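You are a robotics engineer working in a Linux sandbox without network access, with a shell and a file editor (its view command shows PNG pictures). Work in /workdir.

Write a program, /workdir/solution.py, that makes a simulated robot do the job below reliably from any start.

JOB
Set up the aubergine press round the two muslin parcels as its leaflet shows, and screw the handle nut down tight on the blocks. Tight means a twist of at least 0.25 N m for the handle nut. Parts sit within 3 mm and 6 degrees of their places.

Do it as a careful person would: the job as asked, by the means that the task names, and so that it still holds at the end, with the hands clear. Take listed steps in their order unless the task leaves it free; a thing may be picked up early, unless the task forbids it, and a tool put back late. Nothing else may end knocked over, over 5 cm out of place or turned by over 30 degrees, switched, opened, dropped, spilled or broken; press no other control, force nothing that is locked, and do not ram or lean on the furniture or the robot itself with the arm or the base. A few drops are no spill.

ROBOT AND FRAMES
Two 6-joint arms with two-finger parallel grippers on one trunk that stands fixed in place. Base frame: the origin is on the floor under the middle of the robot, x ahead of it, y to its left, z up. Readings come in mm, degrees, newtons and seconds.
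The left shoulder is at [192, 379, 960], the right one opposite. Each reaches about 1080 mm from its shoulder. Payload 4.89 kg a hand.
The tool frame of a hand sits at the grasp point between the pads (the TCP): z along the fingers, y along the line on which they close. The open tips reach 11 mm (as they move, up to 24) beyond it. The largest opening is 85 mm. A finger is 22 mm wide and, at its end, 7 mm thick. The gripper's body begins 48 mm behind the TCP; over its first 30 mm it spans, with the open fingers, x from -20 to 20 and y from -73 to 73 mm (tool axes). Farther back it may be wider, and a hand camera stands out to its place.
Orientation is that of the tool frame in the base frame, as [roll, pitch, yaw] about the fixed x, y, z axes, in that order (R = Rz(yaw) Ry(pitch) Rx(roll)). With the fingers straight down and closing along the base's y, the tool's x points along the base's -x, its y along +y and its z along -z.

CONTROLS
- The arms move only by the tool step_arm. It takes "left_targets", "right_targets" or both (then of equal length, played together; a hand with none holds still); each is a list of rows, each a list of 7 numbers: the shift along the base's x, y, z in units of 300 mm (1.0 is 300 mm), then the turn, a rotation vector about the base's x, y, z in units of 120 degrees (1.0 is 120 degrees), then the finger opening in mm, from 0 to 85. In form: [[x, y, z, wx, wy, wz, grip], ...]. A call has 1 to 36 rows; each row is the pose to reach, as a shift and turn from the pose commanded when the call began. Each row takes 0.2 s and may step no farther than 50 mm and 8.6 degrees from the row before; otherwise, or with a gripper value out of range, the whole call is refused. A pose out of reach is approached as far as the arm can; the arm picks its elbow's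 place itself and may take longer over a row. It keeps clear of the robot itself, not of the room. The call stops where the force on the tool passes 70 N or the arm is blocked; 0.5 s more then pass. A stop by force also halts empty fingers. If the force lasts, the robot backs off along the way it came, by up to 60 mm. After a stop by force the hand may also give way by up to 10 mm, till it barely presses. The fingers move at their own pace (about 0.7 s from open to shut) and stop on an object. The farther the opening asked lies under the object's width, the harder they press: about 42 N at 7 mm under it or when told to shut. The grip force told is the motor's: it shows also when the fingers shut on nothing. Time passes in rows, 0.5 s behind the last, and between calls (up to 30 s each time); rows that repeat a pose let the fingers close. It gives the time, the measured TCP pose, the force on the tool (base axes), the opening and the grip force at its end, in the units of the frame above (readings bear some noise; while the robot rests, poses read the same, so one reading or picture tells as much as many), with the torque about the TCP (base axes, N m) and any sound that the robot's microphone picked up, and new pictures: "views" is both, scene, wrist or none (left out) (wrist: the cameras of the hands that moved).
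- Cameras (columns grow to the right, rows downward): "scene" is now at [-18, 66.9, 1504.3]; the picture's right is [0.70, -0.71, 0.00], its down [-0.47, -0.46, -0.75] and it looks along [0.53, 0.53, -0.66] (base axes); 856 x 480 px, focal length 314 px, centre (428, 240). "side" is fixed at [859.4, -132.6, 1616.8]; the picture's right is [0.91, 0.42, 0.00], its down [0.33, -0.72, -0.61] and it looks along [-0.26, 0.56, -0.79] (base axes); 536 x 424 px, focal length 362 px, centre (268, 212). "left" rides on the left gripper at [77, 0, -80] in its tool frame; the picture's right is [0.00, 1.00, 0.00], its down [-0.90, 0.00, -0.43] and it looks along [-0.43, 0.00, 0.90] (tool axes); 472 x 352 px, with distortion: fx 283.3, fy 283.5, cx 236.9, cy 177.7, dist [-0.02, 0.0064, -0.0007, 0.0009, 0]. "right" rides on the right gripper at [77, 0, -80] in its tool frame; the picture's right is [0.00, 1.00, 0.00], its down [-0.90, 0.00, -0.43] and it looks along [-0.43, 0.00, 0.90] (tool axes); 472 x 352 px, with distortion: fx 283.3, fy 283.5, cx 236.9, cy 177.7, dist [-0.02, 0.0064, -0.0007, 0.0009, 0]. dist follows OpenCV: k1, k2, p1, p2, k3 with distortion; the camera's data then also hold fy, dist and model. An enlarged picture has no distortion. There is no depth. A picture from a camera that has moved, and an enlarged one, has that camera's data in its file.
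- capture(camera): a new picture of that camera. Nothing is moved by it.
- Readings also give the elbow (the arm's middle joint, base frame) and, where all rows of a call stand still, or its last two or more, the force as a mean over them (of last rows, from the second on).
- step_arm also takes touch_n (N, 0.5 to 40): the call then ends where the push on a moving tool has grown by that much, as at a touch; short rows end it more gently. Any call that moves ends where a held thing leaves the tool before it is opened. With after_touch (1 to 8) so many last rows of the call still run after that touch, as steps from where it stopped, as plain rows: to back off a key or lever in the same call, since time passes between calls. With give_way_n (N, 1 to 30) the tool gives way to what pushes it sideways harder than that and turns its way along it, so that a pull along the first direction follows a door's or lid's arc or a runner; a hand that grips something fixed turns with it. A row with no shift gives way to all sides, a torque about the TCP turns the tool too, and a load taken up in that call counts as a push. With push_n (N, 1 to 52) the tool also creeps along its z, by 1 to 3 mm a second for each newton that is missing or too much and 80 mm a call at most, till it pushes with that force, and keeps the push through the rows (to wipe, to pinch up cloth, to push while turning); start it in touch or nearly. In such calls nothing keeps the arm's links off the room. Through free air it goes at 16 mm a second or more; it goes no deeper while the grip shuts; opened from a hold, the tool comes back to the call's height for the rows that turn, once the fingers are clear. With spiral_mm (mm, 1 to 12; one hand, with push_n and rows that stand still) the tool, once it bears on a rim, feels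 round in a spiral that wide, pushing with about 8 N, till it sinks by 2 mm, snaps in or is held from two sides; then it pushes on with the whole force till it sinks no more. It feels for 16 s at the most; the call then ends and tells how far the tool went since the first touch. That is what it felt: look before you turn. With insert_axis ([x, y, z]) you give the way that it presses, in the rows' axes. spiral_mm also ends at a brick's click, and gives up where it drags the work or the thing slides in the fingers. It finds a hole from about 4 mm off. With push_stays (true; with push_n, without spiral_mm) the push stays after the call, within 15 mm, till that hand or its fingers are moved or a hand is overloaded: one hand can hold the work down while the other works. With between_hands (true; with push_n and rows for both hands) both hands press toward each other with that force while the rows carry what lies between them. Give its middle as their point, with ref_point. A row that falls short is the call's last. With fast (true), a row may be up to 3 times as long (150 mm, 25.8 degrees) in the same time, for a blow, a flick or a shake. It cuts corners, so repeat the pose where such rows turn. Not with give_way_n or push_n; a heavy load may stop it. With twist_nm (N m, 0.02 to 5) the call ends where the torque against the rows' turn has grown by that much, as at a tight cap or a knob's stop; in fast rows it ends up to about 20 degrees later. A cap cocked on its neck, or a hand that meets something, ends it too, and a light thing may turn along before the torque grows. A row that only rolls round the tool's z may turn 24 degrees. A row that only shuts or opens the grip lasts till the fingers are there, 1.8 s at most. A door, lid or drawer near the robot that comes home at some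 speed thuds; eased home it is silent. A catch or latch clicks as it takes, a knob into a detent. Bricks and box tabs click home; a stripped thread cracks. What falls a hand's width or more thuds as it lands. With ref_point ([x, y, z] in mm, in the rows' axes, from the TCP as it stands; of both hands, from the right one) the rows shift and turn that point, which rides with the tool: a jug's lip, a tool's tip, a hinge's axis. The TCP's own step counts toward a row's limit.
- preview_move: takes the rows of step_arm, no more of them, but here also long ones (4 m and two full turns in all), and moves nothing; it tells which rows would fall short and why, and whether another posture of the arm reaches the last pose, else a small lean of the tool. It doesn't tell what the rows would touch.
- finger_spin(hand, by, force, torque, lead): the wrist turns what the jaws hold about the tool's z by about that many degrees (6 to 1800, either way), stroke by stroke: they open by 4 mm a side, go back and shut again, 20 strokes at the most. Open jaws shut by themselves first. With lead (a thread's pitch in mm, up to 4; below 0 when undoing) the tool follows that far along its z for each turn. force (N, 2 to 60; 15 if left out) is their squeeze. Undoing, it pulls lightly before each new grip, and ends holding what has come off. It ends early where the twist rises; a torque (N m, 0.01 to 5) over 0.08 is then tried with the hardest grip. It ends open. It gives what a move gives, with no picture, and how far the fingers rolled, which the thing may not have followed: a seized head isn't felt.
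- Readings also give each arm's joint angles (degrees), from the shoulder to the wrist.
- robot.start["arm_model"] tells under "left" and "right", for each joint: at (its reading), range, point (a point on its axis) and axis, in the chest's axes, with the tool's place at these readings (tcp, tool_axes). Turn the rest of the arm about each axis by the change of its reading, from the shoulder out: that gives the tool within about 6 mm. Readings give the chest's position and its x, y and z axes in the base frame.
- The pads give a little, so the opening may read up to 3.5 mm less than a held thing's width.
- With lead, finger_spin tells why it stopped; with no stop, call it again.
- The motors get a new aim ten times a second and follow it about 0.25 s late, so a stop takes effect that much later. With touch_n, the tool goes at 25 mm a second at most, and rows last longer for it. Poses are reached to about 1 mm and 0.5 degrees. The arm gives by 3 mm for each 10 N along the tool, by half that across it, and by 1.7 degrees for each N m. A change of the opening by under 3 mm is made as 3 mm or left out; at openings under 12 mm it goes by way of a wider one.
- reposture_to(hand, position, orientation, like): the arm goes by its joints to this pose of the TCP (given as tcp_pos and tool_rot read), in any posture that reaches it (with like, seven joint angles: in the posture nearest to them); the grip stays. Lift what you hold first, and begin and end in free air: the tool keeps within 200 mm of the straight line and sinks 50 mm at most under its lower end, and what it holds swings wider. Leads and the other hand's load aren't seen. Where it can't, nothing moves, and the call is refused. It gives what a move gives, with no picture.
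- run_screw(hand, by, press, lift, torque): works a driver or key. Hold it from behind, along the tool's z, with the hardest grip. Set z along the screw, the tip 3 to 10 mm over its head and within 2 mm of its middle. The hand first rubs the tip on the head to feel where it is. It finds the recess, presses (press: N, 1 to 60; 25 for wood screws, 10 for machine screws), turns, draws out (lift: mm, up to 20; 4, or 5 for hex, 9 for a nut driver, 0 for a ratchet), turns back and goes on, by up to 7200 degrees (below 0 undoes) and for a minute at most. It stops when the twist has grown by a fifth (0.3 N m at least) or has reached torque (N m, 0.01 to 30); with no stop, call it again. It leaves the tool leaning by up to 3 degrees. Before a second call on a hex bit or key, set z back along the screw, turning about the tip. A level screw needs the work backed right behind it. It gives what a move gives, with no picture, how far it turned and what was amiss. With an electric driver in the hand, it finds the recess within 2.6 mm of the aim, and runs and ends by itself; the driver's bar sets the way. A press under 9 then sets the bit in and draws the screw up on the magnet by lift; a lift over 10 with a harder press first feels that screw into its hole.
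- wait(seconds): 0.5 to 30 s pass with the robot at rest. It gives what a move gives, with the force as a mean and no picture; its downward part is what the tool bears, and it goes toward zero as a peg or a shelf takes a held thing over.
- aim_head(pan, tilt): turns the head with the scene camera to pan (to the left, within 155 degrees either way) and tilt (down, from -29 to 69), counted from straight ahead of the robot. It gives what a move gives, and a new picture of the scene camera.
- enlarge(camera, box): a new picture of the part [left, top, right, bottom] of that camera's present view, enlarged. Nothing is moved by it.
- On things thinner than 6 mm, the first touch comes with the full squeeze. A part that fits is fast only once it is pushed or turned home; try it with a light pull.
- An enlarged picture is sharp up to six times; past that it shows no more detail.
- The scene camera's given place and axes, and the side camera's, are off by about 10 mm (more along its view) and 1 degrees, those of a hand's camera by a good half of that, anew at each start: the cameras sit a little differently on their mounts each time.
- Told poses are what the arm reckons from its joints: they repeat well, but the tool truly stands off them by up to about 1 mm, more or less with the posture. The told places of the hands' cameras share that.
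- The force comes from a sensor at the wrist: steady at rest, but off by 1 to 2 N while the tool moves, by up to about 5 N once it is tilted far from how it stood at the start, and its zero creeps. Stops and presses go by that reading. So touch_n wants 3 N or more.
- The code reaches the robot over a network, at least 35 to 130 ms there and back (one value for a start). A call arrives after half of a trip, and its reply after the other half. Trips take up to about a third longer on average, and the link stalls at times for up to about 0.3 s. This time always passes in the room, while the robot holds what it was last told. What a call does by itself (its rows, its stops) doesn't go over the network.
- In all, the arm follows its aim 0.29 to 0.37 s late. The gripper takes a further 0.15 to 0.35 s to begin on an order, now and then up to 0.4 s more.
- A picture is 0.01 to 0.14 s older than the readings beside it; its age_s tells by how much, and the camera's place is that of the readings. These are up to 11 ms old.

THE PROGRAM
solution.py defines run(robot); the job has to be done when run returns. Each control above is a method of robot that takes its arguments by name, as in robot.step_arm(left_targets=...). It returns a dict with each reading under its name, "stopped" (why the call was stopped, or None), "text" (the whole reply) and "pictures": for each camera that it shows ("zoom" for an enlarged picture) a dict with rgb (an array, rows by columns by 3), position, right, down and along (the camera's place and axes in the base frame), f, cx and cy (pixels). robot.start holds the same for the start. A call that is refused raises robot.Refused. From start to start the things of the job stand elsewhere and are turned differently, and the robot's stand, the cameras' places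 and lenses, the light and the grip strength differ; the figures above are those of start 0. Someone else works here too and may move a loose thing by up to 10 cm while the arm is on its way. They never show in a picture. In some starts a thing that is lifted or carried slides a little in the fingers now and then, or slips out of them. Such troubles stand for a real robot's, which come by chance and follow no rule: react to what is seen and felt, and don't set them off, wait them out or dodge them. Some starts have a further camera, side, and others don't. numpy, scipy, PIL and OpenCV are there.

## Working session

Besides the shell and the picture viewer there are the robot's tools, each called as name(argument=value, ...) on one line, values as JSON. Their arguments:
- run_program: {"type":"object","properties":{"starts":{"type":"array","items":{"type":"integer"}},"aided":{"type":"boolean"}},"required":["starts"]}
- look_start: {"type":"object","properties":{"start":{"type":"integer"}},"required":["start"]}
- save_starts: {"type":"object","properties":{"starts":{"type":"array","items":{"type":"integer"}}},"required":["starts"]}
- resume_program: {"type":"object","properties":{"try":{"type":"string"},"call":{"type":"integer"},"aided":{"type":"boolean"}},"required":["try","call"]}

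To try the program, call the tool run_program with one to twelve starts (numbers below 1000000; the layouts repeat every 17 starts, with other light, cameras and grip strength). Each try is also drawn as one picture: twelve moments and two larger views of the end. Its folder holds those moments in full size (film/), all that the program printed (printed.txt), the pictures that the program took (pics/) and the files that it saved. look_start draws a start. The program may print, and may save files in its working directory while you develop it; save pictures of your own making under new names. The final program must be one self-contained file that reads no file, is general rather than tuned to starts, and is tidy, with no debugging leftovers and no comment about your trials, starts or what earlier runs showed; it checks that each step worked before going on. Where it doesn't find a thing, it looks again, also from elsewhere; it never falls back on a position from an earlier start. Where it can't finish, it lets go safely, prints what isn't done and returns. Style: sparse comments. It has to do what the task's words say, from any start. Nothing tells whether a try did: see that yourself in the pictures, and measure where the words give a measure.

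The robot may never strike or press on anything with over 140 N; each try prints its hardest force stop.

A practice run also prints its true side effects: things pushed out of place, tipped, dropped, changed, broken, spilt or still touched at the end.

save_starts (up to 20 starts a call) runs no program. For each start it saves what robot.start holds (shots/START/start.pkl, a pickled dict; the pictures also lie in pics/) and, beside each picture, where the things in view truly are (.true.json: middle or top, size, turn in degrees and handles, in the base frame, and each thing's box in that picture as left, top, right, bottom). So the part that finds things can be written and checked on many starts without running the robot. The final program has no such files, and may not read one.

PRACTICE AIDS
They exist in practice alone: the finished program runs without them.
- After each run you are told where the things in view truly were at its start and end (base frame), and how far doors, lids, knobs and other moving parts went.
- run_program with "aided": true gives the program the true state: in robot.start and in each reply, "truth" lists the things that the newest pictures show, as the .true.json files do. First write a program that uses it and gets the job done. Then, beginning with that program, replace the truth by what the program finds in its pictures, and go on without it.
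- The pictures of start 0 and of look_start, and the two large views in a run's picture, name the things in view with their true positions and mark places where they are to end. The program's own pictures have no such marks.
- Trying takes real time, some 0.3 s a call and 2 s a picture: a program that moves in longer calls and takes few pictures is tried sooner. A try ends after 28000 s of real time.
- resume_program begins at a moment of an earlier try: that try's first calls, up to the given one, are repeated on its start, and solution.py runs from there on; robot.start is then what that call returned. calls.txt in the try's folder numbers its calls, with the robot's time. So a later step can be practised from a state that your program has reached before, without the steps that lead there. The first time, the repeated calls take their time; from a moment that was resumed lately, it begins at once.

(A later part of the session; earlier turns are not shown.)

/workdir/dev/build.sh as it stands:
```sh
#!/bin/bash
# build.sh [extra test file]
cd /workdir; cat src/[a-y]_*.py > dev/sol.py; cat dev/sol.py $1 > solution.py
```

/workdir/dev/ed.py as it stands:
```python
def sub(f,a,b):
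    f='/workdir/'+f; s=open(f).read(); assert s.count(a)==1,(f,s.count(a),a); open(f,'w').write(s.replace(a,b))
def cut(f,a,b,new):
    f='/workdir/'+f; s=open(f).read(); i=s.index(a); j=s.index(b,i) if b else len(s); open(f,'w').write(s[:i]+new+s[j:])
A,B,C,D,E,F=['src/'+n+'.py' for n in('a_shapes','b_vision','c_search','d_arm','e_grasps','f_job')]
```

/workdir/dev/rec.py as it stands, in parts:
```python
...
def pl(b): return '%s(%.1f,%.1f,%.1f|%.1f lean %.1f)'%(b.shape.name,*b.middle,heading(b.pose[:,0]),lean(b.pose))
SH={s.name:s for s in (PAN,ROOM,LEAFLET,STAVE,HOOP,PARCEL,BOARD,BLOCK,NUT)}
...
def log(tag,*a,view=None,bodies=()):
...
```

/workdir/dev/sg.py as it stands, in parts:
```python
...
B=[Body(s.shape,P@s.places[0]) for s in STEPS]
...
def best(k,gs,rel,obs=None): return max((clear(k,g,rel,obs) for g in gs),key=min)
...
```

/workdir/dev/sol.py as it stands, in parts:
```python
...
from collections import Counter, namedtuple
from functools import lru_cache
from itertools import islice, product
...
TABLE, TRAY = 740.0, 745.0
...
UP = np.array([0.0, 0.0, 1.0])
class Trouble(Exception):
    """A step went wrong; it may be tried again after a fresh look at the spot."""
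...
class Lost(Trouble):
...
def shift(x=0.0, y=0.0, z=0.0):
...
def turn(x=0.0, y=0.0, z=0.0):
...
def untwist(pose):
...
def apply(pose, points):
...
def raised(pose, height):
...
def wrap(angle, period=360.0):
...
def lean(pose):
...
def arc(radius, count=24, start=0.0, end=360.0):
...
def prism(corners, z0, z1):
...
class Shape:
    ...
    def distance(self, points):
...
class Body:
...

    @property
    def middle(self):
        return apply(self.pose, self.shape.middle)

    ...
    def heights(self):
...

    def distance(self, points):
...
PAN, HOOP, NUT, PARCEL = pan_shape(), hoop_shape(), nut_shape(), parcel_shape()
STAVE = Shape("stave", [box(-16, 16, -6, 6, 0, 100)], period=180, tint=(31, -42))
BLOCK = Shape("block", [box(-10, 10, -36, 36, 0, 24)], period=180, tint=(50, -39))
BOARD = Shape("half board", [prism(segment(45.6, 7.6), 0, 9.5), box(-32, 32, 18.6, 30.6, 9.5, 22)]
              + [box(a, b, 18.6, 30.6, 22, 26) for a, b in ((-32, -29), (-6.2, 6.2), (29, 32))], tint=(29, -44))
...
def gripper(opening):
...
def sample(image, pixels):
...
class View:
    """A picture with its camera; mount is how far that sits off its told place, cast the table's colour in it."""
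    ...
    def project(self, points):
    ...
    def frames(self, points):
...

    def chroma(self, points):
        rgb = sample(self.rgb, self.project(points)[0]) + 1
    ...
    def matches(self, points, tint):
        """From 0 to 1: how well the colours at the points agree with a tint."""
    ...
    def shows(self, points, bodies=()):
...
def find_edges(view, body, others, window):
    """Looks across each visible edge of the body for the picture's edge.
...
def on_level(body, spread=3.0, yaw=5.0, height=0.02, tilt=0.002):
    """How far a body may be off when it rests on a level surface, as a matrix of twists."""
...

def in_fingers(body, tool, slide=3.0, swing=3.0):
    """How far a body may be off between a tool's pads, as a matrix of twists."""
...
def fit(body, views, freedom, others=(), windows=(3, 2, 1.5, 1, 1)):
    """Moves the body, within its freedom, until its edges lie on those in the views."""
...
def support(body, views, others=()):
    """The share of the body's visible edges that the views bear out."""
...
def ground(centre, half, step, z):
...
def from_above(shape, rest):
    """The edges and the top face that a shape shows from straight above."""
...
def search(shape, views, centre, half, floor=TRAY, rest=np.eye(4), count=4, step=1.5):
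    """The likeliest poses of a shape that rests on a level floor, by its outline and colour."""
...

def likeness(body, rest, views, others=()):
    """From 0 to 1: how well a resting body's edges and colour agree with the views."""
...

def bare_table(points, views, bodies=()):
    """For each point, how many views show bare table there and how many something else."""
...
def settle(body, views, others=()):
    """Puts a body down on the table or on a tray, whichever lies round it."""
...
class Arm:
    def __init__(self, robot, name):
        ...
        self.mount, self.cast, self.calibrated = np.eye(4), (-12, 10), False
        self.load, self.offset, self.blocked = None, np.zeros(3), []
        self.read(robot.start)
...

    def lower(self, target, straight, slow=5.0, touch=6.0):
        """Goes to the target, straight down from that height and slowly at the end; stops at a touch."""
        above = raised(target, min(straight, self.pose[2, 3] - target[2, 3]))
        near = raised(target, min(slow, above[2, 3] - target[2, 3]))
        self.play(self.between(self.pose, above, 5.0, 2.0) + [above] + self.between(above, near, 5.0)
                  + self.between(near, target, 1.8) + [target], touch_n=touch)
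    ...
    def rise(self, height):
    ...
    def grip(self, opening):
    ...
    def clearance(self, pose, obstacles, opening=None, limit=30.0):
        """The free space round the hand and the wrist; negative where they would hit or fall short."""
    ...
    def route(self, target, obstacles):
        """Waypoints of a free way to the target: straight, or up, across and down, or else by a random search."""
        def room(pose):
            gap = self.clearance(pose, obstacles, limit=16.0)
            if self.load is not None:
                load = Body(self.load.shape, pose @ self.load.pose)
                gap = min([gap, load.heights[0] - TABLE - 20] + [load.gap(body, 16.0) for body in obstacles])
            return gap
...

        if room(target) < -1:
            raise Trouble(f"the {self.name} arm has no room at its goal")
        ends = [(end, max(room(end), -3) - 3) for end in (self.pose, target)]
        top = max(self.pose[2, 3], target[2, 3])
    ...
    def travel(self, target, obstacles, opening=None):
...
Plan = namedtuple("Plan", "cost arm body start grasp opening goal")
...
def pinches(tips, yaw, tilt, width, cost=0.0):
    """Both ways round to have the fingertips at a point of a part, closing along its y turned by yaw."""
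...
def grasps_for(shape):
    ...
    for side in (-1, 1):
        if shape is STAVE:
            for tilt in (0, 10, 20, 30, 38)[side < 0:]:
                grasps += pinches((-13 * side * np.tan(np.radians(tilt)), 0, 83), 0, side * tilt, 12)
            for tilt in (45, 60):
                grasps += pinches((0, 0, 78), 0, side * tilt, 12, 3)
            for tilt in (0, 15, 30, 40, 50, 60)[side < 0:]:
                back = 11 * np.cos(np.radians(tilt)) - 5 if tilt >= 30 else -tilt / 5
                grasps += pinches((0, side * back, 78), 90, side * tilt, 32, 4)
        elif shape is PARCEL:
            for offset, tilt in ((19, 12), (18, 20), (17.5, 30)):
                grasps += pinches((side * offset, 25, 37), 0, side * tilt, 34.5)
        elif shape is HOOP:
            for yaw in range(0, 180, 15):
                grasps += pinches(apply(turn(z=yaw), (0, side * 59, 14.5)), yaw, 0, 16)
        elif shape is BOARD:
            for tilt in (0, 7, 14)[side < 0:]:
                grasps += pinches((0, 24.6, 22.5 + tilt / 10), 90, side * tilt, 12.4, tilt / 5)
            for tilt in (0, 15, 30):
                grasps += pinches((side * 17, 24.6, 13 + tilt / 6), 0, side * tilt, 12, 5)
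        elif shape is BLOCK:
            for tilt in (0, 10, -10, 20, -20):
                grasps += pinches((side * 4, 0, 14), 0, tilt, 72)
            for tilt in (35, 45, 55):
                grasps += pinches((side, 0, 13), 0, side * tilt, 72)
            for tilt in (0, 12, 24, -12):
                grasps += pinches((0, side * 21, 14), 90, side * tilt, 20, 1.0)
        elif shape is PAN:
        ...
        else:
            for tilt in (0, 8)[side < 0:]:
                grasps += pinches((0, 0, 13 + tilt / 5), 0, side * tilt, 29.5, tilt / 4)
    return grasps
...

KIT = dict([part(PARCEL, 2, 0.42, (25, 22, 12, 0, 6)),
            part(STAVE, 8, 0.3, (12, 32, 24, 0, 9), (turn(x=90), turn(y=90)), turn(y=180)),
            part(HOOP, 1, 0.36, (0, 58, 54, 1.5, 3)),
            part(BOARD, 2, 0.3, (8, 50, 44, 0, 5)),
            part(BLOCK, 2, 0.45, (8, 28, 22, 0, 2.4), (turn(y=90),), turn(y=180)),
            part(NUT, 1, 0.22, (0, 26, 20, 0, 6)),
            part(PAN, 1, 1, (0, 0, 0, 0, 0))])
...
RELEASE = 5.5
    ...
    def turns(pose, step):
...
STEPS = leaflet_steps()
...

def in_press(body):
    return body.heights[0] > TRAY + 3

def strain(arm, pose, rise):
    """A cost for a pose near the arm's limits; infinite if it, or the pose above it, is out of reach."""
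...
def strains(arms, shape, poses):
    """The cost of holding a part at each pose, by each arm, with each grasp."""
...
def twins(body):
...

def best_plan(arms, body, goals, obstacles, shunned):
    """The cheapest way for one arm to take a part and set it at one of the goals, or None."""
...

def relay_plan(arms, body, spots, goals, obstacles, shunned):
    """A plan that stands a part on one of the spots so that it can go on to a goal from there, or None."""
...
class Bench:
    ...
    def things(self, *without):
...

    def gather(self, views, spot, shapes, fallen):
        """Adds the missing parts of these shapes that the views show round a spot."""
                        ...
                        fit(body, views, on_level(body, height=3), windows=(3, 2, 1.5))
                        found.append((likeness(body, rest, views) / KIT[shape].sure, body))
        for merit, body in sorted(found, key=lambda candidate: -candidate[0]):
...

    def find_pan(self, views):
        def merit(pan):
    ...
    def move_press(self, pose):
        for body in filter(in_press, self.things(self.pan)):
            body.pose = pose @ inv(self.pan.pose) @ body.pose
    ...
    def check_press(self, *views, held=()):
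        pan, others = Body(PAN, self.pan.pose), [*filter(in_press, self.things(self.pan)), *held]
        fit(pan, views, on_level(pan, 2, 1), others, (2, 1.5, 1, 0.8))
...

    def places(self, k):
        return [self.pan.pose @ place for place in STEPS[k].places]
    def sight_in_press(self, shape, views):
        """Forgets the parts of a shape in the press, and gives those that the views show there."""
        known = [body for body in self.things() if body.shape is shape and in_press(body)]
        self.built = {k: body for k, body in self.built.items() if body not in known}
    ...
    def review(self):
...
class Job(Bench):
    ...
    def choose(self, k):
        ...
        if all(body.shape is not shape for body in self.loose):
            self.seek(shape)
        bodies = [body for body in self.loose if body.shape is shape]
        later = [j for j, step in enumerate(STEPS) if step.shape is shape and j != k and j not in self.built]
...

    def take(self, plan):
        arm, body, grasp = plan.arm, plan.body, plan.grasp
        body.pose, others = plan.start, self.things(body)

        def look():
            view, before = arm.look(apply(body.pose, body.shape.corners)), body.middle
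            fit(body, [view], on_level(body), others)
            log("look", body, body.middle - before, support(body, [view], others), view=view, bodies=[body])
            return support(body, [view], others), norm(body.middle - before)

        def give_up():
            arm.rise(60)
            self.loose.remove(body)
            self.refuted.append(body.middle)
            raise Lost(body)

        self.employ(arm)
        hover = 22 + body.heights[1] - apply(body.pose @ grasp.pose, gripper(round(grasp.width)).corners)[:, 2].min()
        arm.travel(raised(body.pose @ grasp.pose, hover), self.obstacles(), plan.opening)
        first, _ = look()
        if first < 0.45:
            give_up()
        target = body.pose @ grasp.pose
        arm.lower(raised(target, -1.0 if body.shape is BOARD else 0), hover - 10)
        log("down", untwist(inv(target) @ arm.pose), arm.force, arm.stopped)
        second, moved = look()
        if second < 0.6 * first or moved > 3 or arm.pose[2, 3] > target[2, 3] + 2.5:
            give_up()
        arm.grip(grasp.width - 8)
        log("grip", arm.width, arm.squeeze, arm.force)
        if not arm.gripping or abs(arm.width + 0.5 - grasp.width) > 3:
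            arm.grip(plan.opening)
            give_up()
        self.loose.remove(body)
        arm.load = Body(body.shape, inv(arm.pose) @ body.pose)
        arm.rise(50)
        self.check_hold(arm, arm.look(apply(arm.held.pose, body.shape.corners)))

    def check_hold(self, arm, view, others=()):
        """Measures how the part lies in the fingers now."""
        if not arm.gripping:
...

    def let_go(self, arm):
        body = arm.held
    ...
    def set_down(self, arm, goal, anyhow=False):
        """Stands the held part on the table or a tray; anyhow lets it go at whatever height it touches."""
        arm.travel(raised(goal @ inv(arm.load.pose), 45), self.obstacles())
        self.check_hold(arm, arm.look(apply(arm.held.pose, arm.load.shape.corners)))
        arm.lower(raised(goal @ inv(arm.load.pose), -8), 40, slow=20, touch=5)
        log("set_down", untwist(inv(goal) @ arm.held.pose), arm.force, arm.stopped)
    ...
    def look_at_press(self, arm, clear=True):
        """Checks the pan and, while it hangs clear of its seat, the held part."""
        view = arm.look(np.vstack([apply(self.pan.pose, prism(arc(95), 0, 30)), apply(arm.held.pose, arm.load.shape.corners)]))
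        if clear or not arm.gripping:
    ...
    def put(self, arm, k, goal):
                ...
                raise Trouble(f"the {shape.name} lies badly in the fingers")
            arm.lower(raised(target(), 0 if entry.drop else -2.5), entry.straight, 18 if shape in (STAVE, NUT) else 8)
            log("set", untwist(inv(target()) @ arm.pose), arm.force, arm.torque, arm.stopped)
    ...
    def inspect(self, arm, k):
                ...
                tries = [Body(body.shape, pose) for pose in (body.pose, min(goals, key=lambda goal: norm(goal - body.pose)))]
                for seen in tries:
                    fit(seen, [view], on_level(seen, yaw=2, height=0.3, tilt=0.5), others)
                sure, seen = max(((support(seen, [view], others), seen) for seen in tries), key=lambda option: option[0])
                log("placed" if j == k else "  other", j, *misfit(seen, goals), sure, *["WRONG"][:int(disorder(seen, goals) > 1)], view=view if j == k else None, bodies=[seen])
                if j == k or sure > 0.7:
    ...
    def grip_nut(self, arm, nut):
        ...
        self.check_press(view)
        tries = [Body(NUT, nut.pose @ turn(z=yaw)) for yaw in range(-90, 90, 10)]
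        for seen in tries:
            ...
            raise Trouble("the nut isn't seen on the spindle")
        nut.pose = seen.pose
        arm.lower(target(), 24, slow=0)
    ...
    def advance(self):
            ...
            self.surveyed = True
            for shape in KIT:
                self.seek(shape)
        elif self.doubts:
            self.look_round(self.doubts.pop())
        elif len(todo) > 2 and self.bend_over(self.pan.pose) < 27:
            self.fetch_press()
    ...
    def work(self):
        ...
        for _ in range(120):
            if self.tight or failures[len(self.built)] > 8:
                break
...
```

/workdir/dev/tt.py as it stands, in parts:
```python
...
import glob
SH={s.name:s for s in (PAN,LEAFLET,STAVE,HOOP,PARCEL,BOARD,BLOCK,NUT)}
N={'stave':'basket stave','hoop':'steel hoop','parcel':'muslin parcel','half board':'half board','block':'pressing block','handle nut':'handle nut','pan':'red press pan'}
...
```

View /workdir/m0.png

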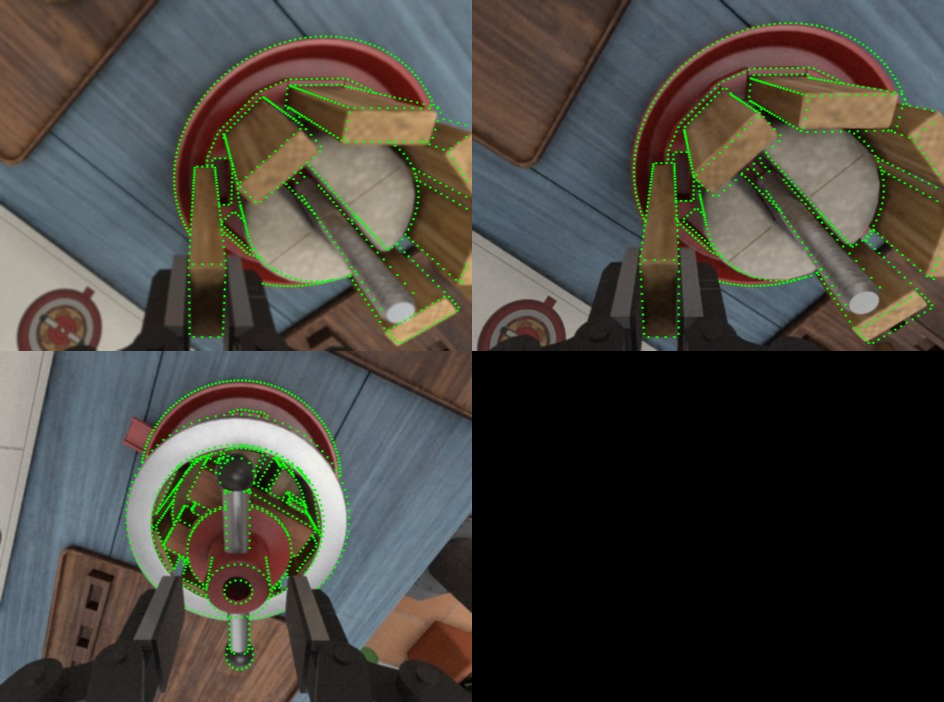

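```bash
cd /workdir/dev; cp -r ../src src_019; cat > z2.py <<'E'
from ed import *
# vision: slide-sensitive support, free freedom
sub(B,'''def in_fingers(''','''def anyhow(body, spread=3.0, angle=5.0):
    """How far a body may be off when it lies at any slant, as a matrix of twists about its middle."""
    freedom = np.diag([spread] * 3 + [angle] * 3)
    freedom[:3, 3:] = np.radians(angle) * np.cross(body.shape.middle, np.eye(3)).T
    return freedom


def in_fingers(''')
open('/workdir/'+B,'a').write('''

def height_support(body, view, others=()):
    """Like support, for the edges that tell how high the body is."""
    offsets, jacobian, contrast = find_edges(view, body, others, 2.0)
    weights = (jacobian[:, :3] @ body.pose[2, :3]) ** 2
    return weights @ (np.clip(contrast / 4, 0, 1) * (abs(offsets) < 0.7)) / (weights.sum() + 1)
''')
sub(B,'''    def chroma(self, points):''','''    @cached_property
    def lines(self):
        """The direction of the picture's edges, as complex numbers of twice their angle."""
        square = ((cv2.Sobel(self.tone, -1, 0, 1) - 1j * cv2.Sobel(self.tone, -1, 1, 0)) ** 2).sum(-1) / 64
        return square / (abs(square) + 6)

    def chroma(self, points):''')
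sub(A,'import lru_cache','import cached_property, lru_cache')
cut(C,'def likeness(','def bare_table','''def tumble(shape, views, centre, half, others):
    """The likeliest poses of a shape that lies anyhow, by a random search that narrows down."""
    random = np.random.default_rng(0)
    grid = np.stack([ground(centre, half, 5, z) for z in np.arange(TABLE, TABLE + 150, 5)], 2)
    cells = grid.reshape(-1, 3)
    free = np.min([body.distance(cells) for body in others], axis=0) > -3
    shown = [view.shows(cells, others) for view in views]
    tinted = sum(seen * view.matches(grid.reshape(len(grid), -1, 3), shape.tint).ravel() for view, seen in zip(views, shown))
    tinted = free * (tinted / np.maximum(sum(shown), 2)) ** 2 + 1e-9
    edges = shape.edges[::len(shape.edges) // 250 + 1]
    core = shape.middle + random.uniform(-shape.radius, shape.radius, (40000, 3))
    core = core[shape.distance(core) < -1.5][:40]

    def cell(points):
        index = np.round((points - cells[0]) / 5).astype(int)
        return np.ravel_multi_index(np.moveaxis(index[..., [1, 0, 2]], -1, 0), grid.shape[:3], mode="clip")

    def placed(poses, points):
        return points @ poses[:, :3, :3].transpose(0, 2, 1) + poses[:, None, :3, 3]

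    def colour(poses):
        inside = placed(poses, core)
        return np.sqrt(tinted[cell(inside)]).mean(1) * free[cell(inside)].mean(1) ** 3 * (inside[..., 2].min(1) > TABLE - 2)

    def outlines(poses, fields):
        points, ends, hits, total = placed(poses, edges[:, :3]), placed(poses, edges[:, :3] + edges[:, 3:6]), 0, 0
        for view, seen, field in zip(views, shown, fields):
            sight = placed(inv(poses), view.pose[None, :3, 3]) - edges[:, :3]
            a, b = (sight * edges[:, 6:9]).sum(-1) > 0, (sight * edges[:, 9:12]).sum(-1) > 0
            visible = np.where(edges[:, 12] > 0, a != b, a | b) & seen[cell(points)]
            pixels = view.project(points)[0]
            along = np.exp(-2j * np.angle((view.project(ends)[0] - pixels) @ (1, 1j)))
            hits, total = hits + (visible * (sample(field, pixels) @ (1, 1j) * along).real).sum(1), total + visible.sum(1)
        return hits / (total + 0.3 * total.mean() + 1)

    def about_middle(places, turns):
        poses = np.tile(np.eye(4), (len(places), 1, 1))
        poses[:, :3, :3], poses[:, :3, 3] = turns.as_matrix(), places + shape.middle - turns.apply(shape.middle)
        return poses

    places = cells[random.choice(len(cells), 150000, p=tinted / tinted.sum())] - shape.middle
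    poses = about_middle(places, Rotation.from_quat(random.normal(size=(len(places), 4))))
    poses = poses[np.argsort(-np.concatenate([colour(part) for part in np.split(poses, 10)]))[:6000]]
    for count, brood, step in ((600, 1, 4), (400, 15, 4), (250, 20, 3), (150, 30, 2.5), (80, 40, 2), (40, 60, 1.4), (24, 80, 1)):
        fields = [gaussian_filter(view.lines, step * view.f / norm(view.pose[:3, 3] - np.r_[centre[:2], TABLE]) * 0.7) for view in views]
        fields = [np.dstack([field.real, field.imag]).astype(np.float32) for field in fields]
        steps = random.normal(size=(len(poses), brood, 6)) * step * (np.arange(brood) > 0)[:, None]
        steps = steps.reshape(-1, 6)
        tries = np.repeat(poses, brood, 0) @ about_middle(0.7 * steps[:, :3], Rotation.from_rotvec(0.025 * steps[:, 3:]))
        merits = np.concatenate([colour(part) * outlines(part, fields) for part in np.array_split(tries, 6)]).reshape(-1, brood)
        poses = tries[np.arange(len(poses)) * brood + merits.argmax(1)][np.argsort(-merits.max(1))[:count]]
    return [Body(shape, pose) for pose in poses]


def likeness(body, views, others=()):
    """From 0 to 1: how well a body's edges and colour agree with the views."""
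    place = shift(*body.middle[:2], body.heights[0])
    face = apply(place, from_above(body.shape, inv(place) @ body.pose)[1])
    shown = [face[view.shows(face, others)] for view in views]
    colour = sum(view.matches(points, body.shape.tint).sum() for view, points in zip(views, shown) if len(points))
    return colour / max(sum(map(len, shown)), 1) * support(body, views, others)


''')
E
python z2.py; sed -i 's/likeness(body, rest, views)/likeness(body, views)/' ../src/f_job.py; ./build.sh dev/rec.py; cat > z3.py <<'E'
from tt import *
import sol
def case(r,n,shape,spot):
    D=load(r); P=[p for p in D['pics'] if p['wide'] and p['n']>n][:3]
    V=[View(p['pic'],D['arms'][p['cam']][0],p['w'],D['arms'][p['cam']][1]) for p in P]
    ck=sorted(f for f in glob.glob(f'/workdir/runs/{r}/ck*.pkl') if int(f[-8:-4])<=P[0]['n'])[-1]; C=pickle.load(open(ck,'rb'))
    O=[Body(SH[a],b) for a,b in [C['pan'],*C['loose'],*C['built'].values()]]
    t=time.time(); B=tumble(shape,V,spot,200,O); t1=time.time()-t
    R=[]
    for b in B:
        fit(b,V,anyhow(b),O,(3,2,1.5)); R.append((likeness(b,V,O),support(b,V,O),b))
    print(r,'%.1f %.1f s'%(t1,time.time()-t-t1))
    for l,s,b in sorted(R,key=lambda x:-x[0])[::3]: print('  %.2f %.2f'%(l,s),pl(b),b.heights[0].round(1))
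case('019_start8',65,PARCEL,(900,-300))
case('019_start12',251,STAVE,(930,320))
case('019_start12',93,STAVE,(780,120))
E
python z3.py
```

```text
019_start8 7.4 2.2 s
  0.41 0.47 parcel(1061.5,-292.7,780.0|4.5 lean 90.0) 753.0
  0.39 0.44 parcel(1058.9,-290.7,790.7|5.6 lean 81.1) 756.3
  0.35 0.41 parcel(1056.0,-289.2,783.2|-173.6 lean 65.3) 750.2
  0.34 0.38 parcel(1059.2,-292.8,771.5|4.4 lean 89.1) 739.2
  0.32 0.37 parcel(1075.7,-277.0,783.0|97.3 lean 49.5) 753.7
  0.31 0.35 parcel(1047.8,-279.0,810.6|-79.4 lean 17.3) 777.6
  0.30 0.34 parcel(1049.8,-280.7,817.5|-73.7 lean 21.8) 787.2
  0.28 0.32 parcel(1052.9,-282.4,765.3|-99.1 lean 2.7) 738.6
019_start12 5.5 0.8 s
  0.66 0.78 stave(947.4,347.6,754.0|171.7 lean 83.2) 739.8
  0.65 0.77 stave(946.8,348.0,756.6|-8.6 lean 78.2) 738.0
  0.64 0.74 stave(946.0,348.4,757.4|169.4 lean 77.0) 740.0
  0.62 0.74 stave(947.4,347.8,754.8|-8.1 lean 81.6) 738.7
  0.60 0.74 stave(947.0,348.2,758.4|-7.1 lean 77.7) 737.7
  0.59 0.69 stave(946.3,348.1,756.1|170.3 lean 77.9) 738.6
  0.58 0.71 stave(947.7,347.8,754.8|172.3 lean 83.3) 739.5
  0.56 0.70 stave(946.9,348.5,759.7|-7.1 lean 76.8) 738.4
019_start12 5.7 0.8 s
  0.77 0.85 stave(772.5,96.8,754.9|102.3 lean 89.0) 745.0
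  0.76 0.84 stave(772.6,96.7,754.6|-77.7 lean 88.6) 744.3
  0.76 0.83 stave(772.6,97.0,754.6|-77.8 lean 88.6) 745.2
  0.75 0.83 stave(772.7,96.8,754.4|102.2 lean 88.3) 743.8
  0.73 0.80 stave(773.0,96.7,754.8|-77.7 lean 87.4) 743.3
  0.64 0.70 stave(773.3,97.1,755.8|102.8 lean 86.6) 744.8
  0.62 0.68 stave(773.1,97.2,757.8|102.9 lean 84.0) 744.7
  0.55 0.61 stave(772.2,96.7,756.7|-77.7 lean 90.0) 745.7
```

```bash
cd /workdir/dev; cat > z2.py <<'E'
from ed import *
sub(C,'''    places = cells[random''','''    def best(poses, merits, count):
        """The best poses, but not too many from any one place."""
        order, taken = np.argsort(-merits), Counter()
        places = map(tuple, placed(poses[order], shape.middle[None])[:, 0, :2] // 40)
        return poses[list(islice((k for k, place in zip(order, places) if taken.update([place]) or taken[place] <= count / 8), count))]

    places = cells[random''')
sub(C,'''poses[np.argsort(-np.concatenate([colour(part) for part in np.split(poses, 10)]))[:6000]]''','''best(poses, np.concatenate([colour(part) for part in np.split(poses, 10)]), 12000)''')
sub(C,'''tries[np.arange(len(poses)) * brood + merits.argmax(1)][np.argsort(-merits.max(1))[:count]]''','''best(tries[np.arange(len(poses)) * brood + merits.argmax(1)], merits.max(1), count)''')
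E
python z2.py; ./build.sh dev/rec.py; sed -i "s/\[C\['pan'\],/[C['pan'],*C['fixtures'],/; s/\[::3\]/[:12:2]/" z3.py; python z3.py
```

```text
Traceback (most recent call last):
  File "/workdir/dev/z3.py", line 14, in <module>
    case('019_start8',65,PARCEL,(900,-300))
    ~~~~^^^^^^^^^^^^^^^^^^^^^^^^^^^^^^^^^^^
  File "/workdir/dev/z3.py", line 7, in case
    O=[Body(SH[a],b) for a,b in [C['pan'],*C['fixtures'],*C['loose'],*C['built'].values()]]
            ~~^^^
KeyError: 'room'
```

```bash
cd /workdir/dev; sed -i "s/for s in (PAN,LEAFLET,/for s in (PAN,ROOM,LEAFLET,/" tt.py; python z3.py
```

```text
019_start8 7.8 2.5 s
  0.50 0.60 parcel(911.5,-348.9,765.7|91.7 lean 79.2) 743.3
  0.45 0.54 parcel(910.1,-349.6,766.5|-89.8 lean 81.8) 745.5
  0.39 0.48 parcel(909.9,-368.8,767.3|92.0 lean 80.1) 732.3
  0.35 0.42 parcel(1017.7,-139.9,816.9|-177.0 lean 53.1) 785.1
  0.32 0.37 parcel(1004.2,-98.2,789.1|83.0 lean 36.8) 747.0
  0.32 0.41 parcel(993.9,-133.6,831.0|-119.8 lean 63.3) 781.6
019_start12 6.2 0.9 s
  0.65 0.78 stave(946.8,348.1,757.1|171.5 lean 77.4) 737.7
  0.62 0.72 stave(946.2,348.3,757.0|170.0 lean 77.0) 739.1
  0.51 0.60 stave(780.2,112.9,781.7|106.2 lean 82.9) 767.8
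  0.47 0.67 stave(776.3,111.1,780.9|118.0 lean 80.4) 755.8
  0.44 0.61 stave(774.9,110.9,781.3|102.0 lean 79.3) 760.0
  0.36 0.54 stave(944.4,320.5,755.5|173.1 lean 87.5) 743.3
019_start12 6.6 1.0 s
  0.77 0.84 stave(772.6,96.9,754.6|102.2 lean 88.4) 744.8
  0.76 0.83 stave(772.6,96.8,754.6|102.2 lean 88.6) 744.5
  0.32 0.37 stave(758.0,94.6,765.0|-75.6 lean 64.2) 735.4
  0.28 0.46 stave(863.8,244.0,861.4|74.3 lean 49.1) 815.8
  0.23 0.43 stave(973.3,248.9,804.4|30.3 lean 30.1) 752.9
  0.22 0.41 stave(869.3,244.7,862.6|-81.2 lean 56.1) 821.6
```

```bash
cd /workdir/dev; cat > z2.py <<'E'
from ed import *
# ---- vision helper
sub(B,'''def height_support(''','''def best_fit(tries, views, freedom, others=(), windows=(3, 2, 1.5, 1)):
    """Fits each of the bodies, and gives the best support with its body; a tie goes to the first."""
    for body in tries:
        fit(body, views, freedom(body), others, windows)
    merits = [support(body, views, others) for body in tries]
    best = np.argmax([merits[0] + 0.04, *merits[1:]])
    return merits[best], tries[best]


def height_support(''')
# ---- arm
sub(D,'''    def lower(self, target, straight, slow=5.0, touch=6.0):
        """Goes to the target, straight down from that height and slowly at the end; stops at a touch."""
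        above = raised(target, min(straight, self.pose[2, 3] - target[2, 3]))
        near = raised(target, min(slow, above[2, 3] - target[2, 3]))
''','''    def lower(self, target, straight, slow=5.0, touch=6.0, way=UP):
        """Goes to the target, in a straight line from that height and slowly at the end; stops at a touch."""
        height = min(straight, self.pose[2, 3] - target[2, 3])
        above, near = (shift(*way * h) @ target for h in (height, min(slow, height)))
''')
sub(D,'''        def room(pose):
            gap = self.clearance(pose, obstacles, limit=16.0)
            if self.load is not None:
                load = Body(self.load.shape, pose @ self.load.pose)
''','''        def room(pose, sags=(0, 16)):
            gap = self.clearance(pose, obstacles, limit=16.0)
            for sag in sags if self.load else ():
                load = Body(self.load.shape, raised(pose @ self.load.pose, -sag))
''')
sub(D,"if room(target) < -1:","if room(target, (0,)) < -1:")
sub(D,"ends = [(end, max(room(end), -3) - 3) for","ends = [(end, room(end) - 3) for")
sub(D,"self.load, self.offset, self.blocked = None, np.zeros(3), []","self.load, self.slid, self.offset, self.blocked = None, 0.0, np.zeros(3), []")
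# ---- grasps
cut(E,"        if shape is STAVE:","        elif shape is BOARD:",'''        if shape is STAVE:
            for tilt in (0, 10, 20, 30, 38)[side < 0:]:
                slant = side * np.radians(tilt)
                grasps += pinches((-17 * np.tan(slant), 0, 75 + 8 * np.sin(abs(slant))), 0, side * tilt, 12)
                grasps += pinches((-13 * np.tan(slant), 0, 84), 0, side * tilt, 12, 3)
            for height, tilt in product((72, 50), (45, 60)):
                grasps += pinches((-3 * side, 0, height), 0, side * tilt, 12, 3)
            for tilt in (0, 15)[side < 0:]:
                grasps += pinches((0, -side * tilt / 5, 76), 90, side * tilt, 32, 4)
            for height, tilt in product((76, 62, 45), (30, 40, 50, 60)):
                back = 11 * np.cos(np.radians(tilt)) - 5
                grasps += pinches((0, side * back, height), 90, side * tilt, 32, 4 + abs(height - 62) / 20)
        elif shape is PARCEL:
            for offset, tilt in ((19, 12), (18, 20), (16, 30)):
                grasps += pinches((side * offset, 25, 25), 0, side * tilt, 34.5)
                grasps += pinches((side * (offset + 1), 25, 37), 0, side * tilt, 34.5, 3)
            for tilt in (35, 45, 55):
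                grasps += pinches((0, 21 if side < 0 else 8.6 + 11 * np.cos(np.radians(tilt)), 19), 90, side * tilt, 81.3, 9)
        elif shape is HOOP:
            for yaw in range(0, 180, 15):
                grasps += pinches(apply(turn(z=yaw), (0, side * 59, 11)), yaw, 0, 16)
''')
sub(E,"            for tilt in (0, 12, 24, -12):\n","            for tilt in (0, 12, 24, -12, 45):\n")
sub(E,'''            for tilt in (0, 8)[side < 0:]:
                grasps += pinches((0, 0, 13 + tilt / 5), 0, side * tilt, 29.5, tilt / 4)''','''            for tilt in (0, 8, 20)[side < 0:]:
                grasps += pinches((0, 0, 13 + tilt / 5), 0, side * tilt, 29.5, tilt / 4)''')
sub(E,"(25, 22, 12, 0, 6))","(25, 46, 36, 0, 6))")
sub(E,"(12, 32, 24, 0, 9)","(12, 52, 44, 0, 9)")
sub(E,"(0, 58, 54, 1.5, 3)","(0, 58, 54, 5, 3)")
sub(E,"(8, 28, 22, 0, 2.4)","(8, 34, 28, 0, 2.4)")
sub(E,"(0, 26, 20, 0, 6)","(0, 44, 38, 0, 6)")
cut(E,"def in_press(","def strain(","")
cut(E,"def best_plan(","def relay_plan(",'''def patch(pose):
    """A name for the place of a tool's fingertips."""
    return tuple(apply(pose, (0, 0, 20)) // 25)


def best_plan(arms, body, goals, obstacles, shunned):
    """The cheapest way for one arm to take a part and set it at one of the goals, or None."""
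    starts, grasps, best = twins(body), KIT[body.shape].grasps, None

    @lru_cache(maxsize=None)
    def taking(start, arm, grasp):
        for play in (16, 12, 7, 4):
            opening = min(85, grasps[grasp].width + play)
            room = arm.clearance(starts[start] @ grasps[grasp].pose, obstacles, opening, 6.0)
            if room > min(2, play - 3.5):
                return room + play, opening
        return -np.inf, None

    costs = strains(arms, body.shape, starts)[:, None] + strains(arms, body.shape, goals)
    for index in np.argsort(costs, axis=None):
        start, goal, arm, k = np.unravel_index(index, costs.shape)
        cost, arm, grasp = costs.flat[index], arms[arm], grasps[k]
        if cost >= (best.cost if best else np.inf):
            break
        room, opening = taking(start, arm, k)
        cost += (22 - room) / 4 + shunned[arm, id(grasp)] + shunned[patch(starts[start] @ grasp.pose)]
        if cost < (best.cost if best else np.inf):
            room = arm.clearance(goals[goal] @ grasp.pose, obstacles, min(85, grasp.width + RELEASE - 1), 6.0)
            if room >= 0 and (best is None or cost + (6 - room) / 4 < best.cost):
                best = Plan(cost + (6 - room) / 4, arm, body, starts[start], grasp, opening, goals[goal])
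    return best


''')
# ---- bench
sub(F,'''    @property
    def ready(self):''','''    def in_press(self, body):
        return body.heights[0] > TRAY + 3 and norm((body.middle - self.pan.middle)[:2]) < 90

    @property
    def ready(self):''')
cut(F,"    def gather(self","    def find_pan(",'''    def resting(self, views, spot, shapes, fallen):
        """Candidates for the missing parts of these shapes that rest level round a spot."""
        for shape in filter(self.missing, shapes):
            for rest in KIT[shape].rests[:None if fallen else 1]:
                for body in search(shape, views, spot, 280, rest=rest, count=KIT[shape].count + 3):
                    if self.on_table(body, views):
                        fit(body, views, on_level(body, height=3), windows=(3, 2, 1.5))
                        merit = likeness(body, views) / KIT[shape].sure
                        settle(body, views, self.things())
                        yield merit, body

    def slanted(self, views, spot):
        """Candidates for the missing parts that lie anyhow round a spot."""
        for shape in filter(self.missing, KIT):
            for body in tumble(shape, views, spot, 210, self.obstacles()):
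                fit(body, views, anyhow(body), self.things(), (3, 2, 1.5))
                yield likeness(body, views, self.things()) / KIT[shape].sure, body

    def examine(self, body):
        """Measures a candidate from close by, at whatever slant it lies; None if it isn't there."""
        views, others = self.views_of(body.middle, body.middle + prism(arc(body.shape.radius + 12), 0, 0)), self.things()
        if len(views) < 2:
            return None
        sure, seen = best_fit(tumble(body.shape, views, body.middle, 80, self.obstacles()) + [Body(body.shape, body.pose)],
                              views, anyhow, others)
        held, level = best_fit([Body(body.shape, body.pose)], views, lambda b: on_level(b, height=1), others)
        log("examine", body, held, seen, sure, likeness(seen, views, others), view=views[0], bodies=[seen])
        sure, seen = (held, level) if held > sure - 0.04 else (sure, seen)
        return seen if sure > 0.5 and likeness(seen, views, others) > KIT[body.shape].sure else None

    def adopt(self, candidates, checked=False):
        """Takes the best candidates for loose parts; if checked, only after a close look."""
        misses = []
        for merit, body in sorted(candidates, key=lambda candidate: -candidate[0]):
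            doubted = sum(norm(body.middle - spot) < 20 for spot in self.refuted + misses) > 1
            if merit > 1 and self.missing(body.shape) and not doubted and len(misses) < 2:
                if all(body.gap(other) > -2.5 for other in self.things()):
                    seen = self.examine(body) if checked else body
                    if seen is None or any(seen.gap(other) < -3.5 for other in self.things()):
                        misses.append(body.middle)
                        self.refuted.append(body.middle)
                    else:
                        self.loose.append(seen)
                        log("found", seen, merit)

    def survey(self):
        for x, shapes in ((-265, (STAVE, HOOP)), (265, (PARCEL, BOARD, BLOCK, NUT))):
            spot = apply(self.frame, (x, 25, 0))
            views = self.views_of(spot)
            for fallen in (False, True) if views else ():
                self.adopt(self.resting(views, spot, shapes, fallen))

    def look_round(self, spot):
        """Looks afresh at everything round a spot."""
        views = self.views_of(spot)
        if not views:
            return
        if norm((self.pan.middle - spot)[:2]) < 180:
            self.find_pan(views)
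            self.review()
        for body in [body for body in self.loose if not self.in_press(body)]:
            showing = [v for v in views if v.frames(apply(body.pose, body.shape.corners)).all()]
            if len(showing) > 1 and support(body, showing, self.things(body)) < 0.4:
                self.loose.remove(body)
                log("gone", body)
        self.adopt(self.resting(views, spot, KIT, True), checked=True)
        self.adopt(self.slanted(views, spot), checked=True)

    def seek(self, near):
        """Searches the table, from near a spot outward, until no part is missing."""
        spots = apply(self.frame, [(-265, 25, 0), (265, 25, 0), (0, -40, 0), (-330, 200, 0), (330, 200, 0),
                                   (-450, -40, 0), (450, -40, 0)])
        for spot in sorted(spots, key=lambda spot: norm((spot - near)[:2])):
            if any(map(self.missing, KIT)):
                self.look_round(spot)

''')
sub(F,"for body in filter(in_press, self.things(self.pan)):","for body in list(filter(self.in_press, self.things(self.pan))):")
cut(F,"        pan, others = Body(PAN, self.pan.pose), [*filter","    def places(",'''        """Measures the pan's place anew; where little of it shows, the parts in it vouch for it."""
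        pan, others = Body(PAN, self.pan.pose), [*filter(self.in_press, self.things(self.pan)), *held]
        fit(pan, views, on_level(pan, 2, 1), others, (2, 1.5, 1, 0.8))
        log("pan", untwist(inv(self.pan.pose) @ pan.pose)[[0, 1, 5]], support(pan, views, others), view=views[0], bodies=[pan] + others)
        if support(pan, views, others) >= 0.45:
            self.move_press(pan.pose)
        elif sum(support(body, views, self.things(body) + list(held)) > 0.6 for body in self.built.values()) < 2:
            raise Lost(self.pan)

''')
sub(F,"if body.shape is shape and in_press(body)]","if body.shape is shape and self.in_press(body)]")
sub(F,'''            self.seek(shape)
        bodies =''','''            self.seek(self.pan.middle)
        bodies =''')
cut(F,"    def take(self, plan):","    def let_go(",'''    def take(self, plan):
        arm, body, grasp = plan.arm, plan.body, plan.grasp
        body.pose, others = plan.start, self.things(body)

        def look(*offsets):
            view, before = arm.look(apply(body.pose, body.shape.corners)), body.middle
            tries = [Body(body.shape, shift(*offset) @ body.pose) for offset in ((0, 0), *offsets)]
            sure, seen = best_fit(tries, [view], on_level, others, (3, 2, 1.5, 1, 1))
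            body.pose = seen.pose
            log("look", body, body.middle - before, sure, view=view, bodies=[body])
            return sure, norm(body.middle - before)

        def give_up():
            self.shunned[patch(plan.start @ grasp.pose)] += 1.5
            arm.rise(60)
            self.loose.remove(body)
            raise Lost(body)

        self.employ(arm)
        closing = (body.pose @ grasp.pose)[:3, 1]
        way = (UP - closing[2] * closing) / (1 - closing[2] ** 2)
        hover = 22 + body.heights[1] - apply(body.pose @ grasp.pose, gripper(round(grasp.width)).corners)[:, 2].min()
        arm.travel(shift(*way * hover) @ body.pose @ grasp.pose, self.obstacles(), plan.opening)
        first, _ = look(*arc(4, 4))
        if first < 0.45:
            give_up()
        target = body.pose @ grasp.pose
        arm.lower(raised(target, -1.0 if body.shape is BOARD else 0), hover - 10, way=way)
        log("down", untwist(inv(target) @ arm.pose), arm.force, arm.stopped)
        short = (arm.pose - target)[2, 3]
        second, moved = look()
        if second < 0.6 * first or moved > 3 or short > (2.5 if body.shape in (BOARD, HOOP) else 5):
            give_up()
        arm.grip(grasp.width - 8)
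        log("grip", arm.width, arm.squeeze, arm.force)
        if not arm.gripping or abs(arm.width + 0.5 - grasp.width) > 3:
            arm.grip(plan.opening)
            give_up()
        self.loose.remove(body)
        arm.load, arm.slid = Body(body.shape, inv(arm.pose) @ body.pose), 0.0
        arm.rise(60)
        self.check_hold(arm, arm.look(self.around_load(arm)))

    def around_load(self, arm):
        corners = apply(arm.held.pose, arm.load.shape.corners)
        return np.vstack([corners, corners - 10 * UP])

    def check_hold(self, arm, view, others=()):
        """Measures how the part lies in the fingers now, and whether it has slid down in them."""
        if not arm.gripping:
            raise Trouble(f"the {arm.load.shape.name} slipped out")
        body, slides = arm.held, np.arange(-arm.slid, 28 - arm.slid)
        merits = np.array([height_support(Body(body.shape, raised(body.pose, -s)), view, others) for s in slides])
        slide = slides[merits.argmax()] * (merits.max() > max(0.55, merits[abs(slides) < 1.5].max() + 0.12))
        body.pose, arm.slid = raised(body.pose, -slide), arm.slid + slide
        fit(body, [view], in_fingers(body, arm.pose, *((1, 1) if slide else (0.2, 0.3))), others, (2, 1.5, 1, 0.8))
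        log("hold", untwist(inv(arm.held.pose) @ body.pose), support(body, [view], others), arm.width, merits[abs(slides) < 1.5].max(), merits.max(), *["SLID"] * bool(slide), view=view, bodies=[body])
        arm.load.pose = inv(arm.pose) @ body.pose

''')
sub(F,"self.check_hold(arm, arm.look(apply(arm.held.pose, arm.load.shape.corners)))\n        arm.lower(raised(goal @ inv(arm.load.pose), -8), 40","self.check_hold(arm, arm.look(self.around_load(arm)))\n        arm.lower(raised(goal @ inv(arm.load.pose), -8 - arm.slid), 50")
sub(F,"arm.travel(raised(goal @ inv(arm.load.pose), 45), self","arm.travel(raised(goal @ inv(arm.load.pose), 55), self")
sub(F,"0, 30)), apply(arm.held.pose, arm.load.shape.corners)]))","0, 30)), self.around_load(arm)]))")
sub(F,"0 if entry.drop else -2.5)","0 if entry.drop else -2.5 - arm.slid)")
sub(F,'''            for shape in KIT:
                self.seek(shape)
        elif self.doubts:
            self.look_round(self.doubts.pop())
''','''            self.seek(self.pan.middle)
        elif self.doubts:
            spot = self.doubts.pop()
            self.look_round(spot)
            if not self.doubts:
                self.seek(spot)
''')
sub(F,"failures[len(self.built)] > 8","failures[len(self.built)] > 10")
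cut(F,"        tries = [Body(NUT, nut.pose @ turn(z=yaw))","        nut.pose = seen.pose",'''        tries = [Body(NUT, nut.pose @ turn(z=wrap(yaw, 180))) for yaw in range(0, 180, 10)]
        sure, seen = best_fit(tries, [view], lambda body: on_level(body, 1, 5, 1), others, (3, 1.5, 1))
        log("nut", untwist(inv(nut.pose) @ seen.pose), seen.pose[2, 3] - TABLE, sure, view=view, bodies=[seen])
        if sure < 0.4:
            raise Trouble("the nut isn't seen on the spindle")
''')
sub(F,'''                for seen in tries:
                    fit(seen, [view], on_level(seen, yaw=2, height=0.3, tilt=0.5), others)
                sure, seen = max(((support(seen, [view], others), seen) for seen in tries), key=lambda option: option[0])
''','''                sure, seen = best_fit(tries, [view], lambda b: on_level(b, yaw=2, height=0.3, tilt=0.5), others)
''')
E
python z2.py; ./build.sh dev/rec.py; cat > z4.py <<'E'
from sg import *
for k in (0,1,2,9,10,11,12,13,14,15):
    sh=STEPS[k].shape; o=[]
    for g in KIT[sh].grasps[::2]:
        b=Body(sh,raised(B[k].pose,KIT[sh].entry.drop)); h=Body(gripper(round(min(85,g.width+4.5))),b.pose@g.pose)
        c=min(h.gap(x,8) for x in [pan,*B[:k]] if not(sh is HOOP and x.shape is STAVE and 0))
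        o.append('%.0f/%.0f:%.1f'%(lean(g.pose),g.cost,c))
    print(k,sh.name,*o[:40])
E
python z4.py
```

```text
0 parcel 12/1:2.3 12/4:3.1 20/2:2.0 20/5:3.0 30/3:0.9 30/6:1.4 35/12:-7.1 45/14:-0.8 55/14:-9.6 12/1:2.3 12/4:3.1 20/2:2.0 20/5:3.0 30/3:0.9 30/6:1.4 35/12:7.7 45/14:8.0 55/14:8.0
1 parcel 12/1:2.3 12/4:3.1 20/2:2.0 20/5:3.0 30/3:0.9 30/6:1.4 35/12:-7.1 45/14:-4.3 55/14:-10.5 12/1:2.3 12/4:3.1 20/2:2.0 20/5:3.0 30/3:0.9 30/6:1.4 35/12:7.7 45/14:8.0 55/14:8.0
2 stave 10/1:2.8 10/4:6.8 20/2:3.6 20/5:6.3 30/3:4.4 30/6:6.7 38/4:5.8 38/7:8.0 45/8:3.0 60/9:1.5 45/8:-6.1 60/9:-6.4 15/6:8.0 30/8:8.0 40/9:8.0 50/10:8.0 60/11:8.0 30/7:7.3 40/8:8.0 50/9:8.0 60/10:8.0 30/8:7.2 40/9:7.1 50/10:7.3 60/11:7.2 0/0:1.9 0/3:6.6 10/1:2.8 10/4:6.8 20/2:3.6 20/5:6.3 30/3:4.4 30/6:6.7 38/4:5.8 38/7:8.0 45/8:3.0 60/9:1.5 45/8:-6.1 60/9:-6.4 0/4:8.0
9 stave 10/1:2.8 10/4:6.8 20/2:3.6 20/5:6.1 30/3:3.1 30/6:4.7 38/4:0.3 38/7:3.4 45/8:-6.5 60/9:-8.7 45/8:-10.5 60/9:-10.5 15/6:-5.3 30/8:0.9 40/9:1.5 50/10:1.6 60/11:1.6 30/7:1.4 40/8:1.5 50/9:1.6 60/10:1.6 30/8:1.4 40/9:1.5 50/10:1.6 60/11:1.6 0/0:1.9 0/3:6.6 10/1:2.8 10/4:6.8 20/2:3.6 20/5:6.1 30/3:3.1 30/6:4.7 38/4:0.3 38/7:3.4 45/8:-6.5 60/9:-8.7 45/8:-10.4 60/9:-10.3 0/4:-4.9
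10 hoop 0/0:1.1 0/0:1.1 0/0:1.1 0/0:1.1 0/0:1.1 0/0:1.1 0/0:1.1 0/0:1.1 0/0:1.1 0/0:1.1 0/0:1.1 0/0:1.1 0/0:1.1 0/0:1.1 0/0:1.1 0/0:1.1 0/0:1.1 0/0:1.1 0/0:1.1 0/0:1.1 0/0:1.1 0/0:1.1 0/0:1.1 0/0:1.1
11 half board 7/2:4.2 14/4:3.0 0/5:-3.1 15/6:-4.2 30/8:-5.4 0/0:4.5 7/2:6.3 14/4:6.8 0/5:-3.1 15/6:-4.2 30/8:-5.4
12 half board 7/2:4.2 14/4:3.0 0/5:-3.1 15/6:-4.2 30/8:-5.4 0/0:4.5 7/2:6.3 14/4:6.8 0/5:-3.1 15/6:-4.2 30/8:-5.4
13 block 0/0:-0.7 10/1:0.0 10/1:-2.7 20/2:0.4 20/2:-4.1 35/4:-3.4 45/4:-4.4 55/6:-5.4 0/1:2.2 12/2:0.1 24/3:-0.1 12/2:-2.6 45/6:-1.9 0/0:0.2 10/1:1.0 10/1:-0.0 20/2:2.1 20/2:-0.6 35/4:0.1 45/4:-0.1 55/6:-1.4 0/1:2.2 12/2:0.1 24/3:-0.1 12/2:-2.6 45/6:-1.9
14 block 0/0:0.2 10/1:-0.0 10/1:1.0 20/2:-0.6 20/2:2.1 35/4:0.1 45/4:-0.1 55/6:-1.4 0/1:0.7 12/2:0.1 24/3:-0.1 12/2:-2.6 45/6:-1.9 0/0:-0.7 10/1:-2.7 10/1:0.0 20/2:-4.1 20/2:0.4 35/4:-3.4 45/4:-4.4 55/6:-5.4 0/1:0.7 12/2:0.1 24/3:-0.1 12/2:-2.6 45/6:-1.9
15 handle nut 8/3:8.0 20/7:8.0 0/0:8.0 8/3:8.0 20/7:8.0
```

```bash
cd /workdir/dev; sed -i 's/75 + 8 \* np.sin(abs(slant))/76.5 + 6 * np.sin(abs(slant))/' ../src/e_grasps.py; ./build.sh dev/rec.py; timeout 500 python sim.py 0 3 8 12 2>&1 | cut -c1-330
```

```text
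Traceback (most recent call last):
  File "/workdir/dev/sim.py", line 47, in <module>
    for k in map(int,sys.argv[1:]): dry(k)
                                    ~~~^^^
  File "/workdir/dev/sim.py", line 29, in dry
    o.append(''.join(str(len(J.views_of(apply(J.frame,(x,y,0))))) for x,y in ((-265, 25), (265, 25), (0, -40), (-330, 200), (330, 200), (-450, -40), (450, -40))))
             ~~~~~~~^^^^^^^^^^^^^^^^^^^^^^^^^^^^^^^^^^^^^^^^^^^^^^^^^^^^^^^^^^^^^^^^^^^^^^^^^^^^^^^^^^^^^^^^^^^^^^^^^^^^^^^^^^^^^^^^^^^^^^^^^^^^^^^^^^^^^^^^^^^^^
  File "/workdir/dev/sim.py", line 29, in <genexpr>
    o.append(''.join(str(len(J.views_of(apply(J.frame,(x,y,0))))) for x,y in ((-265, 25), (265, 25), (0, -40), (-330, 200), (330, 200), (-450, -40), (450, -40))))
                             ~~~~~~~~~~^^^^^^^^^^^^^^^^^^^^^^^^
  File "/workdir/dev/sol.py", line 1201, in views_of
    views.append(arm.look(points))
                 ~~~~~~~~^^^^^^^^
TypeError: dry.<locals>.<lambda>() takes 0 positional arguments but 1 was given
```

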